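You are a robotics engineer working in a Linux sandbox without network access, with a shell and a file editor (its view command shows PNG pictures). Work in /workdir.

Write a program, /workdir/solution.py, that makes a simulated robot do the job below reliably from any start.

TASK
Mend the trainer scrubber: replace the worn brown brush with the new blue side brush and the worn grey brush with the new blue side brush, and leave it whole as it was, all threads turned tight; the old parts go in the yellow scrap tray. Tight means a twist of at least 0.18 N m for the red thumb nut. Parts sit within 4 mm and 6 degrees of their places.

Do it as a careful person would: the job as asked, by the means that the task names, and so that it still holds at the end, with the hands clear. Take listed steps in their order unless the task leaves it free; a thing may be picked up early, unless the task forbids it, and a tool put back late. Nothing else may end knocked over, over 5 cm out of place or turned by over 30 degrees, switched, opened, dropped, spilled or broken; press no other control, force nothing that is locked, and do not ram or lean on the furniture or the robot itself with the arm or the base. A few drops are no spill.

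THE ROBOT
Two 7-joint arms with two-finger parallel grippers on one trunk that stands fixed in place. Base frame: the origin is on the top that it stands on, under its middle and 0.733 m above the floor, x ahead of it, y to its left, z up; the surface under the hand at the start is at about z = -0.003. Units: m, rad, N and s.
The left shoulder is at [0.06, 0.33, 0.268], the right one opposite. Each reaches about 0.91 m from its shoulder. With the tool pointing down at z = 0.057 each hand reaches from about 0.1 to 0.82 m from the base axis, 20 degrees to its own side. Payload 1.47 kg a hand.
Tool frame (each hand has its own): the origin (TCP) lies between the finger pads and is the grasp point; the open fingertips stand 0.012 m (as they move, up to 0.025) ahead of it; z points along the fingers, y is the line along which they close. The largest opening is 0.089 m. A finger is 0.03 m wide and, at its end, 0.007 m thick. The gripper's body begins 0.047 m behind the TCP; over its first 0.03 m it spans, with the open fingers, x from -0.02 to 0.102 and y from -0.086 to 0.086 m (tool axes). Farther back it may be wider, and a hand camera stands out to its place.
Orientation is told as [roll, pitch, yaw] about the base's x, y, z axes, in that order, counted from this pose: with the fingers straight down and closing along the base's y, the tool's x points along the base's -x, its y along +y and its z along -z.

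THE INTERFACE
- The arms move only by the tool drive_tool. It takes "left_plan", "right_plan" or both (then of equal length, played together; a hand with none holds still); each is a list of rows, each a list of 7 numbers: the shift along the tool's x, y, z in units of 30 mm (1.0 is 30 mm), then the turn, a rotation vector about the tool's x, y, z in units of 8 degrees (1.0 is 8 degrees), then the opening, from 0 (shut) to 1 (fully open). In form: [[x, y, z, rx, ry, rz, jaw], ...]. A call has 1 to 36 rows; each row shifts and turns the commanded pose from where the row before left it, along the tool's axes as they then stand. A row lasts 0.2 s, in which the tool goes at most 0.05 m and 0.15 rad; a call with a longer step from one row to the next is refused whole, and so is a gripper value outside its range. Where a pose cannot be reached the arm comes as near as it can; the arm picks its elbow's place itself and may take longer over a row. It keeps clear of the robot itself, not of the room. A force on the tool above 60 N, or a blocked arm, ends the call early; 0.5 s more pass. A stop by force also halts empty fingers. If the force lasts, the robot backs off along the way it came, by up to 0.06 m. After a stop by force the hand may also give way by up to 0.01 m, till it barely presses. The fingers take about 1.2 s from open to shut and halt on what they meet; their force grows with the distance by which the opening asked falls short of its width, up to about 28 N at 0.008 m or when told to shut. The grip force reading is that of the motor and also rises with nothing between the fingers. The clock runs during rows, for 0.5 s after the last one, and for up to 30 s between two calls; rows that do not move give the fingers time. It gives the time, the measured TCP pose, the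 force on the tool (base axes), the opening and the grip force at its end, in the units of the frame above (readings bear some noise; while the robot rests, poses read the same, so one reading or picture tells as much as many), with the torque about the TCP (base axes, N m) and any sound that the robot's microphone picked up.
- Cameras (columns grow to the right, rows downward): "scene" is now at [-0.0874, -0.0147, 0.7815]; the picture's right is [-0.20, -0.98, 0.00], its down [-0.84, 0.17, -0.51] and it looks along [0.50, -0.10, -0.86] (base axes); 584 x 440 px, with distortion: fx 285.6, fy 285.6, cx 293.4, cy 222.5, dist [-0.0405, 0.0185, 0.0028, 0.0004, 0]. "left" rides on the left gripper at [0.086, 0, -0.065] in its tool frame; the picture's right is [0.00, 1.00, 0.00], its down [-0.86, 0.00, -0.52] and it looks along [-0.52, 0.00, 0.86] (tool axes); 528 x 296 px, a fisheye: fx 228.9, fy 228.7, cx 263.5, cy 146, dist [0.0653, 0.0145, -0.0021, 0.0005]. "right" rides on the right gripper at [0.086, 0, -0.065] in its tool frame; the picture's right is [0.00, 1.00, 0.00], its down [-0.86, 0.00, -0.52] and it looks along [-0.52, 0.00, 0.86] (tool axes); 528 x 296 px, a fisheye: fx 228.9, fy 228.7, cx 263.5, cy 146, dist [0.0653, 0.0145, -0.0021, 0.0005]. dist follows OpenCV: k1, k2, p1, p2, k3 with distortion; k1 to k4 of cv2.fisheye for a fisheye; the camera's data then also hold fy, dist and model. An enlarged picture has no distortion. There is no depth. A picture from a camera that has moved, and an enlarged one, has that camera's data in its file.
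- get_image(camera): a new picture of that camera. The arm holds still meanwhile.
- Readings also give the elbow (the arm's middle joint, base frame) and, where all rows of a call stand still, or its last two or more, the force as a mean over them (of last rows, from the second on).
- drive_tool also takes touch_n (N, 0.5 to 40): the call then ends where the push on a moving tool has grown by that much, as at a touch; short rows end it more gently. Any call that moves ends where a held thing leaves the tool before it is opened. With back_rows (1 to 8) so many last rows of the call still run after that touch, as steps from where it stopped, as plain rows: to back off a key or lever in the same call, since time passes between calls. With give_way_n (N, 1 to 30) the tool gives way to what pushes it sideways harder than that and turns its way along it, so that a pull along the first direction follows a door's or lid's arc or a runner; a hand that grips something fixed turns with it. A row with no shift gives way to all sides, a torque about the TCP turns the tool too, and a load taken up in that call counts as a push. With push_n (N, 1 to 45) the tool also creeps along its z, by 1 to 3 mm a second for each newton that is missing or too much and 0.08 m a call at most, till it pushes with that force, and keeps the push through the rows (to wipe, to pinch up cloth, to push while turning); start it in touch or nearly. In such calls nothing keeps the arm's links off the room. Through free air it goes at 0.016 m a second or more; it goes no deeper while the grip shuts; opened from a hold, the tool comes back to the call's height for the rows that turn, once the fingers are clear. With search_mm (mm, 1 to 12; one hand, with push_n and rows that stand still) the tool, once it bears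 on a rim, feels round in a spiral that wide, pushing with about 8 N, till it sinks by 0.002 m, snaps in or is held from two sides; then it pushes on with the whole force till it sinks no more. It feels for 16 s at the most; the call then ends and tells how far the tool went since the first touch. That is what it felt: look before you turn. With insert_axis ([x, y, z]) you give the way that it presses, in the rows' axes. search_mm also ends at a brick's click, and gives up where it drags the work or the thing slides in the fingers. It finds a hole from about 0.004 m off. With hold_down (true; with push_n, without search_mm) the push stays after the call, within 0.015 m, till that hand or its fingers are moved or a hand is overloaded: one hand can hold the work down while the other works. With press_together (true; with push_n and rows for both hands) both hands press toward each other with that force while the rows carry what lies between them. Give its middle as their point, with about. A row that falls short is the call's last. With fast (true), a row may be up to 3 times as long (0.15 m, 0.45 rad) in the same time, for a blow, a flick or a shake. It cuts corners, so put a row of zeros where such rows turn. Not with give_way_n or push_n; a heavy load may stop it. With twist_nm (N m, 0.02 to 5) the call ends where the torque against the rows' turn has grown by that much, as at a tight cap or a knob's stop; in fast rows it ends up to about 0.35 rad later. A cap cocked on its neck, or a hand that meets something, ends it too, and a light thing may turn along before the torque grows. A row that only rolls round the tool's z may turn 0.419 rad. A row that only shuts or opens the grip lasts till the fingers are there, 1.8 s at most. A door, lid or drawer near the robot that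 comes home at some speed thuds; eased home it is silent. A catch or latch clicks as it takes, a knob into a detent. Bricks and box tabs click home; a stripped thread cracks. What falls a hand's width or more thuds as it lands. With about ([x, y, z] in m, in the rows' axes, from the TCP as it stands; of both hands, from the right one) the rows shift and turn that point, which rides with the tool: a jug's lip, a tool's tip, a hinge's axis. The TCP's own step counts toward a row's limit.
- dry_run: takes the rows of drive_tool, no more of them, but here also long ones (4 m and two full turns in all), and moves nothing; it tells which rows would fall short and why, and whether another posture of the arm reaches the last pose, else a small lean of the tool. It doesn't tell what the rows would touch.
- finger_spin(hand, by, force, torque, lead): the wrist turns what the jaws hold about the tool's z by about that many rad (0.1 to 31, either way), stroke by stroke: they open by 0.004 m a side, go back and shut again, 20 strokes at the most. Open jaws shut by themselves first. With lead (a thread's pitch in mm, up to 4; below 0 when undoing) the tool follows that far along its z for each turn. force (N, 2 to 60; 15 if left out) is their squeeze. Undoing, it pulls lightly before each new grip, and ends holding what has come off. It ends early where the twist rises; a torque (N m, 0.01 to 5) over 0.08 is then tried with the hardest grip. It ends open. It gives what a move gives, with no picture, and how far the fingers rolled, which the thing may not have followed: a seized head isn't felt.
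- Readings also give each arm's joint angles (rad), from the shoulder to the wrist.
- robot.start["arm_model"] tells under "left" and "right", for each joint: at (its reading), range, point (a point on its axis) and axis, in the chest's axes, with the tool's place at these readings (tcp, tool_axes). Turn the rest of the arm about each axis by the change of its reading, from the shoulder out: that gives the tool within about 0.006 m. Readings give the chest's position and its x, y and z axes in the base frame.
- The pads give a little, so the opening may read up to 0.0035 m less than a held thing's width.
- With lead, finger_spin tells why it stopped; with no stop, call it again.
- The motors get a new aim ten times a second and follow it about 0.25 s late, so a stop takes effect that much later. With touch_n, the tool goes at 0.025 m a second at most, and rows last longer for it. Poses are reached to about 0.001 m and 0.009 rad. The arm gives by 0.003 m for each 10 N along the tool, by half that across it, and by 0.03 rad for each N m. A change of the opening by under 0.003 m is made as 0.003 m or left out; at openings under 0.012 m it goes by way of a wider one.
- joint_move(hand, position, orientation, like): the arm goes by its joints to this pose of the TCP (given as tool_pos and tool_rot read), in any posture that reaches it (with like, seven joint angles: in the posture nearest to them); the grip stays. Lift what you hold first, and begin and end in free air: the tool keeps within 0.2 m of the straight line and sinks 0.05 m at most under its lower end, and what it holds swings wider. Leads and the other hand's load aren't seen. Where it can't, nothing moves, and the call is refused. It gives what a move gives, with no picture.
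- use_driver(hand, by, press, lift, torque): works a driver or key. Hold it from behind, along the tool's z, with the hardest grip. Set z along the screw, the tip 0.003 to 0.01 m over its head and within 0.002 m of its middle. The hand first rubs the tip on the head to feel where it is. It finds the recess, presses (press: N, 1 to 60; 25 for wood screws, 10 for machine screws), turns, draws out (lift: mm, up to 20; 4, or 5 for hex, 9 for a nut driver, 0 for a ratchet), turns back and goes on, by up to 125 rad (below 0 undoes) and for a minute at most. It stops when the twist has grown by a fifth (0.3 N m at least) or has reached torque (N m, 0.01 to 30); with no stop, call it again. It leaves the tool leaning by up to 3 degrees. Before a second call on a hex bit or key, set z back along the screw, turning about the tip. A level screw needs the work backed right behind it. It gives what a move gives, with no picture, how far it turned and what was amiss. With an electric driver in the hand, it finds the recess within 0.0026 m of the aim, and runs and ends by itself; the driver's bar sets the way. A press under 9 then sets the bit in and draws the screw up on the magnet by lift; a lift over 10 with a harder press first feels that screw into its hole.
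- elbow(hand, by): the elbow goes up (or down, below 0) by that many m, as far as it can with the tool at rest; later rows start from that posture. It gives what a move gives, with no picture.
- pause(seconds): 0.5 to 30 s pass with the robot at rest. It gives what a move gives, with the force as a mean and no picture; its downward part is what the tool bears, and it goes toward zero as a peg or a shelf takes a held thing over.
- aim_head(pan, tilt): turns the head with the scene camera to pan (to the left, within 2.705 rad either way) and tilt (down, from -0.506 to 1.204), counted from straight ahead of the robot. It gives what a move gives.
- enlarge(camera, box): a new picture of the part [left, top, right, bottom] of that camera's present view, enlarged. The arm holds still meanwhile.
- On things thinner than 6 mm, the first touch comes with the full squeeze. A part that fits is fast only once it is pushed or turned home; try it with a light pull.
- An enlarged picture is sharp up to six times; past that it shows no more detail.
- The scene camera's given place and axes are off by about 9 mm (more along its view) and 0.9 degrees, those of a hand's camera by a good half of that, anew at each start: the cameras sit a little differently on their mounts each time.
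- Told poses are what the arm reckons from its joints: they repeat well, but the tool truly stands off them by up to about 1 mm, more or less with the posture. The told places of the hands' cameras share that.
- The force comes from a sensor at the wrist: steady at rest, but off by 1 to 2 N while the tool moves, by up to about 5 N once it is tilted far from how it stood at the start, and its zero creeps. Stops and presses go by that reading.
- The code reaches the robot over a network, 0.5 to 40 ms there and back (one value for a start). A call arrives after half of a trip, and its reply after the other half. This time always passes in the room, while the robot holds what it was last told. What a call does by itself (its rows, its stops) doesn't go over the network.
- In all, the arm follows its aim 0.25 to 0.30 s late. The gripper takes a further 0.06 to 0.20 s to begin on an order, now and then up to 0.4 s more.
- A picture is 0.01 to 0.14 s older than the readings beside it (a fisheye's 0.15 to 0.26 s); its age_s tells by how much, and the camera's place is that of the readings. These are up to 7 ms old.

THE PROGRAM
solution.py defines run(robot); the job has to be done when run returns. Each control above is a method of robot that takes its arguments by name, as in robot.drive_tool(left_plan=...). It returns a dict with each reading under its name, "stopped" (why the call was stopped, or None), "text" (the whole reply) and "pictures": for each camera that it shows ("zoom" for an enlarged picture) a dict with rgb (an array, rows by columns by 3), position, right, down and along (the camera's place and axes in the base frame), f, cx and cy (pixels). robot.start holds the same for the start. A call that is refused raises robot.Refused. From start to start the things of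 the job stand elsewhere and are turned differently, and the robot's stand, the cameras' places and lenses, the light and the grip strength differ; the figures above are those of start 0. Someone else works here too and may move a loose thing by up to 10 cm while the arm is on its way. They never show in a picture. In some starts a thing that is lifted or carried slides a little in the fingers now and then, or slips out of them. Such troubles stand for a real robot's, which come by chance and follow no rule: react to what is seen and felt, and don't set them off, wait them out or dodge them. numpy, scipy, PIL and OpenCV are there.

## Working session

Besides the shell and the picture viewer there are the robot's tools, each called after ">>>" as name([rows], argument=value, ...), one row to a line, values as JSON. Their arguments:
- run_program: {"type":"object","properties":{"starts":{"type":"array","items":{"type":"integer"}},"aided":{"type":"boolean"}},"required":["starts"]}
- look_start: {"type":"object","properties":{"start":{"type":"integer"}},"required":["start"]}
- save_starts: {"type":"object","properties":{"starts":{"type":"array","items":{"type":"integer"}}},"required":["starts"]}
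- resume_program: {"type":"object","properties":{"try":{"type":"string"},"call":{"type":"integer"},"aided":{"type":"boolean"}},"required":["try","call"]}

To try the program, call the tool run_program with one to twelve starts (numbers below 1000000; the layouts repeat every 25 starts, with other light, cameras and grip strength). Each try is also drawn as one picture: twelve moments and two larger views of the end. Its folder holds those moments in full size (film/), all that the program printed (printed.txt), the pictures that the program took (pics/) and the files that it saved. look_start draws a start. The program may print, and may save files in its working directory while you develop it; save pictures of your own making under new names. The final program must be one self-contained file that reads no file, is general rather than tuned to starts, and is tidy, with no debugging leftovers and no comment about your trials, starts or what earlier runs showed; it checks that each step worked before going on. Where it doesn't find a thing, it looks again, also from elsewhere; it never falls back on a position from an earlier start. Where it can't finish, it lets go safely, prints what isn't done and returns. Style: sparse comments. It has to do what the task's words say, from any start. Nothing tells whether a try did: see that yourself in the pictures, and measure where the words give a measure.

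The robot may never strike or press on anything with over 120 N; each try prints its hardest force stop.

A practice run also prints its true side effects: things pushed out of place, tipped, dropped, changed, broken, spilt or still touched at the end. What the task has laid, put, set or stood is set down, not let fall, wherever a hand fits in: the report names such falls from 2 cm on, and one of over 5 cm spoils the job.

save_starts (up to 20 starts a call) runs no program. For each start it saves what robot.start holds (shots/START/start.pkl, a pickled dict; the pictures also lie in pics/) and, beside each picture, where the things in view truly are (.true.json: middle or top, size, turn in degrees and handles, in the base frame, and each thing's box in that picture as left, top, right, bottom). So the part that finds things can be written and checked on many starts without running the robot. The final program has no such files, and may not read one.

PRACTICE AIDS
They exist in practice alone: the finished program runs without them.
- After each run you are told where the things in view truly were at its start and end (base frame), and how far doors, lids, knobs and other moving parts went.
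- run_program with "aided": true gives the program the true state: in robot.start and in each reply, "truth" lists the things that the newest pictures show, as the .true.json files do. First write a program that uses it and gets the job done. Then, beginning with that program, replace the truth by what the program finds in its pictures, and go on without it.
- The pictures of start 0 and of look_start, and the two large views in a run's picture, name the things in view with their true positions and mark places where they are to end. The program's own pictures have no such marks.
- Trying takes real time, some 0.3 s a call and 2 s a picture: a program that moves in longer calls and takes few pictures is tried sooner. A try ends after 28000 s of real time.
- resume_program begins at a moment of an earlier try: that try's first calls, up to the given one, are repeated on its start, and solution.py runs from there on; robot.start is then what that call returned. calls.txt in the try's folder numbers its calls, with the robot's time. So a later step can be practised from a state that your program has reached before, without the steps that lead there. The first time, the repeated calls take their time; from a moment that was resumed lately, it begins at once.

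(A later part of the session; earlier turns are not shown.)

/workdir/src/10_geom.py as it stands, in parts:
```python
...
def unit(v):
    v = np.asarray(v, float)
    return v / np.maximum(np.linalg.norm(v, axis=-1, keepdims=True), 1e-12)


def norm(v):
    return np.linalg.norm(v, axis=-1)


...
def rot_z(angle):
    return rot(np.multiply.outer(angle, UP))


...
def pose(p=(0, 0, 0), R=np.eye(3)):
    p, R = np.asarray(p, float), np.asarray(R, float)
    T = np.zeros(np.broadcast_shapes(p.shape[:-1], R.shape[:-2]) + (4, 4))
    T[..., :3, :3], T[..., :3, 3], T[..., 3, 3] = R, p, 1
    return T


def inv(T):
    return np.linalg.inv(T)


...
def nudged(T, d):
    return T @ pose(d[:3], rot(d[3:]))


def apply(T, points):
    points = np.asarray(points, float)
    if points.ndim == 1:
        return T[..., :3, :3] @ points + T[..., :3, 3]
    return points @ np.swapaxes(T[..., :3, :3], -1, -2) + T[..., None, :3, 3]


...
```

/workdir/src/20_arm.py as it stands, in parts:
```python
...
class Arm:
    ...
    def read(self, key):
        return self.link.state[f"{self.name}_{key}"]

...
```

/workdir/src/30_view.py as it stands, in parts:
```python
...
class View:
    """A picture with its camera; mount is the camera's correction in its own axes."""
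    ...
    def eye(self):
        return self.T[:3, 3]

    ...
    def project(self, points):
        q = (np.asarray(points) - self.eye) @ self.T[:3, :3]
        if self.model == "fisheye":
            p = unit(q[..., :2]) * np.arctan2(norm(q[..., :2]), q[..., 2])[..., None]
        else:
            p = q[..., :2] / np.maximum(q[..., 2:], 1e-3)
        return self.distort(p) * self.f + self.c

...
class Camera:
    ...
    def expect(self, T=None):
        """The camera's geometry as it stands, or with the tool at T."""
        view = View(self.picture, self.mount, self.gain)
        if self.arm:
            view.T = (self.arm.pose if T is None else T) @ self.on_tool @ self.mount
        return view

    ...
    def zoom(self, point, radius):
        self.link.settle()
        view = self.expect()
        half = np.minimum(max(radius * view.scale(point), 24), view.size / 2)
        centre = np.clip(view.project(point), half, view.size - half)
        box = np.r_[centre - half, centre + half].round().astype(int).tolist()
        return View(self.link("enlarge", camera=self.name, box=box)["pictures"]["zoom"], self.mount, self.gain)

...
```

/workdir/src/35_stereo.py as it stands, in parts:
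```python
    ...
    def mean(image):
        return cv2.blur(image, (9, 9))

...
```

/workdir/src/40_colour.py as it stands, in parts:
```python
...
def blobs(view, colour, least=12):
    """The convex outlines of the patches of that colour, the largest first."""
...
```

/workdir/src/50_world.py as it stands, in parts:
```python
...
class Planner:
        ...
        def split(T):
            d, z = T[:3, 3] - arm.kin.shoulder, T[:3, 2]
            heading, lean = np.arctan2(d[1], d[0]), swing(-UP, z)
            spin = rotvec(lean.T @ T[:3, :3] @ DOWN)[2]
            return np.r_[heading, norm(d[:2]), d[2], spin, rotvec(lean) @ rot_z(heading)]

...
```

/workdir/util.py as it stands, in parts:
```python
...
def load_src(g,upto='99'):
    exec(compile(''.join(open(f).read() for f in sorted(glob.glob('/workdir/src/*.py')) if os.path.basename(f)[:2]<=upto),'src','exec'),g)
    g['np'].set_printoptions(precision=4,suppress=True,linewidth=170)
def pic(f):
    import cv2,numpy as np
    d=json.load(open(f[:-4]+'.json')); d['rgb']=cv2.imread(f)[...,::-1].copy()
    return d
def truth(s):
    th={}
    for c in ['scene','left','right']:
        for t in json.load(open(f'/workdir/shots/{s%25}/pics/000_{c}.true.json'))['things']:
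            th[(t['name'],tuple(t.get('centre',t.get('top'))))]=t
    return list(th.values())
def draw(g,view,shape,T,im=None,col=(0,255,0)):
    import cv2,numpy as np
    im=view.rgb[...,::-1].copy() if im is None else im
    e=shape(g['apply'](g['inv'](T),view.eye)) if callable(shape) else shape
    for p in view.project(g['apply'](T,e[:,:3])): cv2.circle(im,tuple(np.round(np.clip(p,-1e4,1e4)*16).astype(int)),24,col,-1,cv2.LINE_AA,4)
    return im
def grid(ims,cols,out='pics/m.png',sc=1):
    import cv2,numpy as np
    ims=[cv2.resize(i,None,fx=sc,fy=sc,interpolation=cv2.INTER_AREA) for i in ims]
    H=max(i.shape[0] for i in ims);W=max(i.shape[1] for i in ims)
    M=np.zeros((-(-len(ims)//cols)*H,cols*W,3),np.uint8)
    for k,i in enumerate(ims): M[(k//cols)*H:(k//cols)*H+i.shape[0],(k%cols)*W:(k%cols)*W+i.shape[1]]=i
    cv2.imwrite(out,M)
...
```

```bash
cd /workdir && cat > t_mask.py <<'E'
from util import *
load_src(globals())
class L: pass
ims=[]
for s,n,col in [(s,'blue side','blue') for s in (7,12,13,4,0,9,19,26)]+[(s,'scrap tray','yellow') for s in (15,13,12,17)]:
    st=pickle.load(open(f'shots/{s}/start.pkl','rb')); L.state=st; t=truth(s)
    v=Camera(L,'scene').expect()
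    p=np.mean([x.get('centre',x.get('top')) for x in t if n in x['name']],0); c=v.project(p)
    M=np.array([[3,0,150-3*c[0]],[0,3,150-3*c[1]]]); im=cv2.warpAffine(v.rgb[...,::-1],M,(300,300))
    for h in blobs(v,col): cv2.polylines(im,[(h*3+M[:,2]).astype(np.int32)],True,(0,255,0),1)
    ims.append(im)
grid(ims,4)
E
python t_mask.py
```

```text
(no output)
```

View /workdir/pics/m.png

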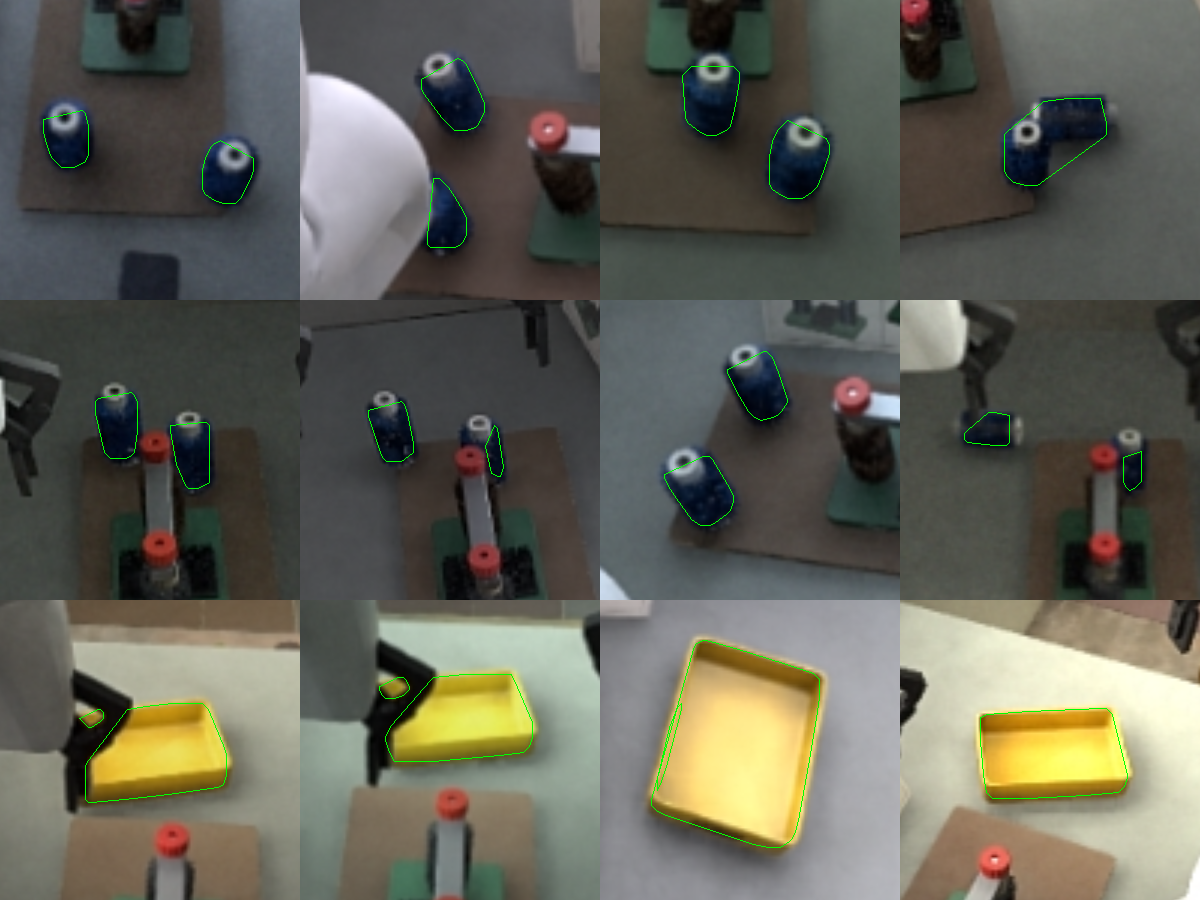

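>>> run_program(starts=[1,4,5], aided=true)

```text
start 1: the program ran to its end; ended at 111 s after 88 calls; force stops 0; side effects: none; picture: runs/013_start1/film.png
truly, at the start (base frame, m): trainer scrubber base middle [0.517, -0.011, 0.08], turned 180.0 degrees; silver tie bar middle [0.517, -0.011, 0.134], turned 180.0 degrees; blue side brush middle [0.796, 0.167, 0.02], turned -6.0 degrees; blue side brush middle [0.68, -0.046, 0.056], turned 118.0 degrees; red thumb nut middle [0.589, -0.011, 0.15], turned 5.0 degrees; red thumb nut middle [0.445, -0.011, 0.152], turned 131.0 degrees; worn brown brush middle [0.589, -0.011, 0.074], turned 180.0 degrees; worn grey brush middle [0.445, -0.011, 0.074], turned 180.0 degrees; scrap tray top [0.157, -0.019, -0.003], turned -177.0 degrees; scrubber leaflet middle [0.561, -0.281, 0.126], turned -178.0 degrees
truly, at the end (base frame, m): trainer scrubber base middle [0.517, -0.011, 0.08], turned 180.0 degrees; silver tie bar middle [0.517, -0.011, 0.134], turned 180.0 degrees; blue side brush middle [0.796, 0.167, 0.02], turned -6.0 degrees; blue side brush middle [0.68, -0.046, 0.056], turned 118.0 degrees; red thumb nut middle [0.589, -0.011, 0.15], turned 5.0 degrees; red thumb nut middle [0.445, -0.01, 0.152], turned 131.0 degrees; worn brown brush middle [0.589, -0.011, 0.074], turned 180.0 degrees; worn grey brush middle [0.445, -0.011, 0.074], turned 180.0 degrees; scrap tray top [0.157, -0.019, -0.003], turned -177.0 degrees; scrubber work board middle [0.527, -0.021, -0.001], turned 180.0 degrees; scrubber leaflet middle [0.561, -0.281, 0.126], turned -178.0 degrees

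start 4: the program crashed; ended at 129 s after 102 calls; force stops 0; side effects: none; picture: runs/013_start4/film.png
truly, at the start (base frame, m): trainer scrubber base middle [0.499, 0.07, 0.085], turned 7.0 degrees; silver tie bar middle [0.499, 0.07, 0.139], turned 7.0 degrees; blue side brush middle [0.287, -0.056, 0.061], turned 89.0 degrees; blue side brush middle [0.346, -0.123, 0.025], turned 179.0 degrees; red thumb nut middle [0.428, 0.062, 0.156], turned -8.0 degrees; red thumb nut middle [0.571, 0.078, 0.155], turned -166.0 degrees; worn brown brush middle [0.428, 0.062, 0.079], turned 7.0 degrees; worn grey brush middle [0.571, 0.078, 0.079], turned 7.0 degrees; scrap tray top [0.877, 0.156, 0.002], turned 4.0 degrees; scrubber leaflet middle [0.392, 0.33, 0.131], turned 13.0 degrees; scrubber work board middle [0.488, 0.079, 0.004], turned 7.0 degrees
truly, at the end (base frame, m): trainer scrubber base middle [0.499, 0.07, 0.085], turned 7.0 degrees; silver tie bar middle [0.499, 0.07, 0.139], turned 7.0 degrees; blue side brush middle [0.287, -0.056, 0.061], turned 89.0 degrees; blue side brush middle [0.346, -0.123, 0.025], turned 179.0 degrees; red thumb nut middle [0.428, 0.062, 0.156], turned -8.0 degrees; red thumb nut middle [0.571, 0.078, 0.155], turned -166.0 degrees; worn brown brush middle [0.428, 0.062, 0.079], turned 7.0 degrees; worn grey brush middle [0.571, 0.078, 0.079], turned 7.0 degrees; scrap tray top [0.877, 0.156, 0.002], turned 4.0 degrees; scrubber leaflet middle [0.392, 0.33, 0.131], turned 13.0 degrees
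Traceback (most recent call last):
  File "solution.py", line 1343, in run
    Lookout(Link(robot)).survey()
    ~~~~~~~~~~~~~~~~~~~~~~~~~~~^^
  File "solution.py", line 1319, in g
    try: r=f(*a,**k)
           ~^^^^^^^^
  File "solution.py", line 1007, in survey
    self.tell_ends(self.inspect(arm))
                   ~~~~~~~~~~~~^^^^^
  File "solution.py", line 1319, in g
    try: r=f(*a,**k)
           ~^^^^^^^^
  File "solution.py", line 1107, in inspect
    raise Trouble("the scrubber's plate was not made out")
<run_path>.Trouble: the scrubber's plate was not made out

start 5: the program ran to its end; ended at 100 s after 80 calls; force stops 0; side effects: none; picture: runs/013_start5/film.png
truly, at the start (base frame, m): trainer scrubber base middle [0.281, -0.183, 0.084], turned -40.0 degrees; silver tie bar middle [0.281, -0.183, 0.138], turned -40.0 degrees; blue side brush middle [-0.019, -0.18, 0.024], turned -34.0 degrees; blue side brush middle [0.411, -0.259, 0.06], turned 160.0 degrees; red thumb nut middle [0.226, -0.137, 0.156], turned -84.0 degrees; red thumb nut middle [0.337, -0.229, 0.154], turned -40.0 degrees; worn brown brush middle [0.226, -0.137, 0.078], turned -40.0 degrees; worn grey brush middle [0.337, -0.229, 0.078], turned -40.0 degrees; scrap tray top [0.559, -0.402, 0.001], turned -34.0 degrees; scrubber leaflet middle [0.533, -0.031, 0.13], turned -39.0 degrees; scrubber work board middle [0.28, -0.169, 0.003], turned -40.0 degrees
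truly, at the end (base frame, m): trainer scrubber base middle [0.281, -0.183, 0.084], turned -40.0 degrees; silver tie bar middle [0.281, -0.183, 0.138], turned -40.0 degrees; blue side brush middle [-0.019, -0.18, 0.024], turned -34.0 degrees; blue side brush middle [0.411, -0.259, 0.06], turned 160.0 degrees; red thumb nut middle [0.226, -0.137, 0.156], turned -84.0 degrees; red thumb nut middle [0.337, -0.229, 0.154], turned -40.0 degrees; worn brown brush middle [0.226, -0.137, 0.078], turned -40.0 degrees; worn grey brush middle [0.337, -0.229, 0.078], turned -40.0 degrees; scrap tray top [0.559, -0.402, 0.001], turned -34.0 degrees; scrubber work board middle [0.28, -0.169, 0.003], turned -40.0 degrees
```

```bash
cd /workdir && grep -v "travel\|> calibrate\|> feel" runs/013_start1/log.txt | cut -c1-190 | sed 's/edge_fit \([a-z_]*\) .* = /\1 /'; echo; grep "ERR\|mount\|slab\|!!\|scene\|side" runs/013_start4/log.txt runs/013_start5/log.txt -h | sed 's/edge_fit \([a-z_]*\) .* = /\1 /'| cut -c1-170
```

```text
0 0s > survey 
13 8s  > find_scrubber (View, View, View, View)
13 8s  < find_scrubber  = True T[ 0.5227 -0.0097  0.008 ] z[0. 0. 1.] yaw-0.7ERR base [5.7 1.3 2.5] yaw 179.3 tilt 0/0.0
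20 21s   < nut_edges (T[ 0.4421 -0.015   0.156 ] z[0. 0. 1.] yaw0.0, 0.5627) 
23 28s   < nut_edges (T[ 0.4479 -0.0058  0.1558] z[0. 0. 1.] yaw0.0, 0.5681) 
26 30s   < nut_edges (T[ 0.4496 -0.0073  0.1564] z[0. 0. 1.] yaw0.0, 0.608) 
29 35s   < nut_edges (T[ 0.4466 -0.0142  0.1554] z[0. 0. 1.] yaw0.0, 0.563) 
34 43s    . drive_ l {'touch_n': 3.5} [0.4447, -0.0098, 0.1852] F [0.2, -0.4, 0.4] T [0.04, 0.0, -0.01] w 0.0139 j [-0.466, -0.073] row 17 (left hand): the force on the tool changed by as mu
35 44s   < feel  = 0.1853 
36 45s   < calibrate ((View, [ 0.4421 -0.015   0.156 ], [ 0.445  -0.0104  0.1518] = [0.     0.0001 0.    ] mount [2.6739 3.3257 5.5888] [ 0.3053 -0.5297  0.1563]
44 54s   < nut_edges (T[ 0.4464 -0.0089  0.1469] z[0. 0. 1.] yaw0.0, 0.5487) 
47 61s   < nut_edges (T[ 0.4424 -0.012   0.1476] z[0. 0. 1.] yaw0.0, 0.6435) 
50 64s   < nut_edges (T[ 0.4411 -0.0112  0.1484] z[0. 0. 1.] yaw0.0, 0.5887) 
53 68s   < nut_edges (T[ 0.4443 -0.0081  0.1489] z[0. 0. 1.] yaw0.0, 0.5719) 
57 74s    . drive_ r {'touch_n': 3.5} [0.4442, -0.011, 0.1852] F [-0.1, -0.5, 1.0] T [0.05, 0.02, 0.01] w 0.0136 j [0.473, 0.063] row 11 (right hand): the force on the tool changed by as muc
58 75s   < feel  = 0.1852 
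59 76s   < calibrate ((View, [ 0.4464 -0.0089  0.1469], [ 0.4444 -0.0105  0.1518] = [ 0.     -0.0003  0.    ] mount [ 1.7222  2.3431 -4.0107] [0.0403 0.3006 0.208 ]
59 76s  > inspect right
62 79s   < slab_edges (T[ 0.513  -0.0082  0.0073] z[0. 0. 1.] yaw-0.1, 0.4434) 
63 79s   < nut_edges (T[ 0.446  -0.0104  0.1531] z[0. 0. 1.] yaw0.0, 0.5744) 
64 79s   < nut_edges (T[ 0.5876 -0.011   0.1504] z[0. 0. 1.] yaw0.0, 0.6247) 
64 79s  < inspect  = View T[ 0.513  -0.0082  0.0073] z[0. 0. 1.] yaw-0.1ERR base [-4.   2.8  1.8] yaw 179.9 tilt 0/0.0
64 79s  > tell_ends View
64 79s  < tell_ends  = None T[ 0.513  -0.0082  0.0073] z[0. 0. 1.] yaw179.9ERR base [-4.   2.8  1.8] yaw -0.1 tilt 0/0.0
69 85s   < nut_edges (T[ 0.5846 -0.01    0.16  ] z[0. 0. 1.] yaw0.0, 0.6666) 
70 85s   < nut_edges (T[ 0.4427 -0.0091  0.1609] z[0. 0. 1.] yaw0.0, 0.6263) 
70 85s   < calibrate ((View, [ 0.5846 -0.01    0.16  ], [ 0.585  -0.0084  0.1518] = [0. 0. 0.] mount [0.2222 4.8479 4.0199] [-0.0803 -0.0863 -0.1405]
70 85s  < calibrate_scene  = None T[-0.012  0.006 -0.012] z[0. 0. 1.] yaw-0.0
70 85s  > search scrap_tray (View, View, View, View)
70 85s   > look_at [ 0.1501 -0.0183  0.0353] 0.22
72 90s     . elbow r {'hand': 'right', 'by': 0.05537570032764404} [0.15, -0.0193, 0.2543] F [0.0, -0.2, 0.0] T [0.03, 0.0, 0.01] w 0.0887 j [0.321, -0.166]  
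72 90s   < look_at  = right 
72 90s   > measure right scrap_tray
74 92s   < measure  = True T[ 0.1566 -0.0116  0.0153] z[0. 0. 1.] yaw1.8 rod 0 ERR tray [-0.4  7.4  2.3] yaw 178.8 tilt 0/0.0
74 92s  > search first_blue_brush (View, View, View, View)
74 92s   > look_at [0.781  0.1602 0.0353] 0.17
76 98s   < look_at  = left 
76 98s   > measure left first_blue_brush
78 99s    > lying_fit left first_blue_brush T[0.7963 0.1683 0.0192] z[-0.107 -0.994  0.   ] yaw83.9
79 99s     < hub_side_edges (T[0.7951 0.1655 0.0175] z[-0.099 -0.995  0.   ] yaw84.3, 0.2876) 
79 99s     < hub_side_edges (T[0.7954 0.1676 0.0178] z[ 0.099  0.995 -0.   ] yaw84.3, 0.7771) 
79 99s    < lying_fit  = T[0.796  0.1716 0.0175] z[ 0.099  0.995 -0.   ] yaw84.3 
79 99s   < measure  = True T[0.796  0.1716 0.0175] z[ 0.099  0.995 -0.   ] yaw84.3 rod 0 ERR new [-0.   4.6 -2.5] yaw 90.3 tilt 90/90.0
79 99s  > search second_blue_brush (View, View, View, View)
79 99s   > look_at [0.9464 0.5413 0.0353] 0.17
80 102s   < look_at  = left 
80 102s   > measure left second_blue_brush
82 103s    > lying_fit left second_blue_brush T[0.9464 0.5413 0.0283] z[-0.286 -0.958  0.   ] yaw73.4
83 103s   < measure  = False T[0.9464 0.5413 0.0283] z[-0.286 -0.958  0.   ] yaw73.4 rod 0 ERR new [150.4 374.3   8.3] yaw 79.4 tilt 90/90.0
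83 103s   > look_at [ 0.6797 -0.0429  0.0353] 0.22
85 110s   < look_at  = right 
85 110s   > measure right second_blue_brush
88 111s    < hub_edges (T[ 0.6795 -0.0458  0.054 ] z[-0.001 -0.001  1.   ] yaw2.3, 0.8123) 
88 111s   < measure  = True T[ 0.6795 -0.0458  0.054 ] z[-0.001 -0.001  1.   ] yaw2.3 rod 0 ERR new [-0.5  0.2 -2. ] yaw -115.7 tilt 0/0.1
88 111s < survey  = None rt 84

13 9s  < find_scrubber  = True T[0.4848 0.0671 0.008 ] z[0. 0. 1.] yaw6.4ERR base [-14.2  -2.9  -2.5] yaw -0.6 tilt 0/0.0
36 44s   < calibrate ((View, [0.4186 0.0544 0.1542], [0.4275 0.0623 0.1554]), (Vi = [-0.0001  0.0001  0.    ] mount [-1.9743 10.7473  4.4037] [0.0162 0.0851 0.0203]
60 77s   < calibrate ((View, [0.43   0.0559 0.1557], [0.4282 0.0617 0.1566]), (Vi = [-0.0004  0.0001  0.    ] mount [-3.1312  6.1751  0.6637] [ 0.3035  0.136  -0.3269]
63 80s   < slab_edges (T[0.497  0.0742 0.0121] z[0. 0. 1.] yaw6.9, 0.3321) 
74 93s   < find_scrubber  = True T[0.51   0.0625 0.0121] z[0. 0. 1.] yaw7.7ERR base [11.  -7.5  1.6] yaw 0.7 tilt 0/0.0
77 97s   < slab_edges (T[0.4969 0.0717 0.0121] z[0. 0. 1.] yaw7.6, 0.3436) 
88 110s   < find_scrubber  = True T[0.5094 0.0636 0.0121] z[0. 0. 1.] yaw6.7ERR base [10.4 -6.4  1.6] yaw -0.3 tilt 0/0.0
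91 115s   < slab_edges (T[0.4963 0.0696 0.0121] z[0. 0. 1.] yaw6.2, 0.3401) 
102 129s   < find_scrubber  = True T[0.5097 0.0625 0.0121] z[0. 0. 1.] yaw7.5ERR base [10.7 -7.5  1.6] yaw 0.5 tilt 0/0.0
102 129s  !! inspect the scrubber's plate was not made out
102 129s !! survey the scrubber's plate was not made out
13 9s  < find_scrubber  = True T[ 0.2789 -0.1865  0.008 ] z[0. 0. 1.] yaw-40.3ERR base [-2.1 -3.5 -1.5] yaw -0.3 tilt 0/0.0
34 45s   < calibrate ((View, [ 0.2218 -0.1302  0.1516], [ 0.2257 -0.1367  0.1565] = [0.0003 0.0003 0.    ] mount [-6.1189  5.3607 -4.4519] [ 0.3342 -0.431  -0.2179]
57 77s   < calibrate ((View, [ 0.3403 -0.2262  0.147 ], [ 0.3366 -0.2285  0.154 ] = [-0.0002 -0.0002  0.    ] mount [ 4.0974  2.9118 -6.7985] [ 0.1254  0.077  -0.3781]
60 79s   < slab_edges (T[ 0.28   -0.1816  0.0095] z[0. 0. 1.] yaw-39.3, 0.4482) 
62 79s  < inspect  = View T[ 0.2811 -0.1829  0.0095] z[0. 0. 1.] yaw-39.7ERR base [ 0.1  0.1 -0. ] yaw 0.3 tilt 0/0.0
62 79s  < tell_ends  = None T[ 0.2811 -0.1829  0.0095] z[0. 0. 1.] yaw-39.7ERR base [ 0.1  0.1 -0. ] yaw 0.3 tilt 0/0.0
63 82s  > calibrate_scene 
68 84s   < calibrate ((View, [ 0.2304 -0.1292  0.1567], [ 0.2257 -0.137   0.154 ] = [0. 0. 0.] mount [4.0148 3.8254 1.2557] [ 0.2145  0.3954 -0.7022]
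68 84s  < calibrate_scene  = None T[-0.004  0.012 -0.012] z[0. 0. 1.] yaw-0.0
71 88s   < measure  = True T[ 0.558  -0.4021  0.0175] z[0. 0. 1.] yaw-34.2 rod 0 ERR tray [-1.  -0.1  0.5] yaw -0.2 tilt 0/0.0
75 92s   < measure  = True T[ 0.4112 -0.2593  0.058 ] z[-0.007  0.     1.   ] yaw3.7 rod 0 ERR new [ 0.2 -0.3 -2. ] yaw -156.3 tilt 0/0.4
80 100s     < hub_side_edges (T[-0.0184 -0.1817  0.0201] z[-0.559 -0.829  0.   ] yaw56.0, 0.5874) 
80 100s     < hub_side_edges (T[-0.0078 -0.1721  0.0195] z[ 0.559  0.829 -0.   ] yaw56.0, 0.02634) 
80 100s   < measure  = True T[-0.019  -0.1827  0.0195] z[-0.559 -0.829  0.   ] yaw56.0 rod 0 ERR new [ 0.  -2.7 -4.5] yaw 90.0 tilt 90/90.0
```

```bash
cd /workdir && cat > t_cal2.py <<'E'
from util import *
import re
load_src(globals())
ims=[]
for s,base,z in ((1,([0.517,-0.011,0.0055],180),(0.1518,0.1518)),(4,([0.4993,0.07,0.0105],6.6),(0.1554,0.1566)),(5,([0.281,-0.183,0.0095],-40),(0.1565,0.154))):
    d=f'runs/013_start{s}/'; Z=sorted(glob.glob(d+'pics/*zoom.png'))
    P=[np.array(m.split(),float) for m in re.findall(r'nut_edges.*= \(T\[([^\]]*)\]',open(d+'log.txt').read())]
    for a in (0,1):
        V=[View(pic(f)) for f in Z[4*a:4*a+4]]; Q=[apply(inv(v.T),p) for v,p in zip(V,P[4*a:])]; c=np.r_[(P[4*a]+P[4*a+1])[:2]/2,z[a]]
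        def res(x):
            r=[x[:3]/0.01,x[3:6]/0.015]
            for v,q in zip(V,Q):
                g=apply(inv(nudged(v.told,x[:6])),c+np.r_[x[6:8],0])-q*(1+x[8]); r.append((g-0.6*unit(q)*(g@unit(q)))/0.0002)
            return np.concatenate(r)
        f=least_squares(res,np.zeros(9),x_scale=1e-3); C=np.sqrt(np.diag(np.linalg.inv(f.jac.T@f.jac)))
        print(s,a,f.x[:3]*1e3,np.degrees(f.x[3:6]),'scale %.4f +- %.4f'%(f.x[8],C[8]),norm(f.fun[6:].reshape(-1,3))*0.2)
    v=View(pic(Z[8]),nudged(np.eye(4),f.x[:6])); ims.append(draw(globals(),v,slab_edges,pose(base[0],rot_z(np.radians(base[1]))),col=(255,0,255)))
grid(ims,3)
E
python t_cal2.py
```

```text
1 0 [3.3551 3.399  4.9434] [ 0.3122 -0.7499  0.1871] scale 0.0079 +- 0.0034 [0.0542 0.0192 0.086  0.1037]
1 1 [ 1.5596  0.2416 -6.0837] [-0.6759  0.3304  0.2629] scale 0.0131 +- 0.0033 [0.2105 0.0631 0.1757 0.1063]
4 0 [-2.5942 10.0521  2.5186] [-0.2977  0.2728  0.0115] scale 0.0157 +- 0.0035 [0.0785 0.0913 0.1304 0.1524]
4 1 [-3.2226  5.633  -1.2768] [ 0.0548  0.1657 -0.397 ] scale 0.0165 +- 0.0034 [0.3435 0.5635 0.3868 0.2441]
5 0 [-6.5521  5.545  -5.7909] [ 0.3462 -0.3196 -0.2009] scale 0.0122 +- 0.0034 [0.3016 0.377  0.1826 0.2228]
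5 1 [ 4.085   1.2353 -8.9475] [-0.4579  0.0794 -0.4213] scale 0.0150 +- 0.0033 [0.0991 0.1142 0.1738 0.0953]
```

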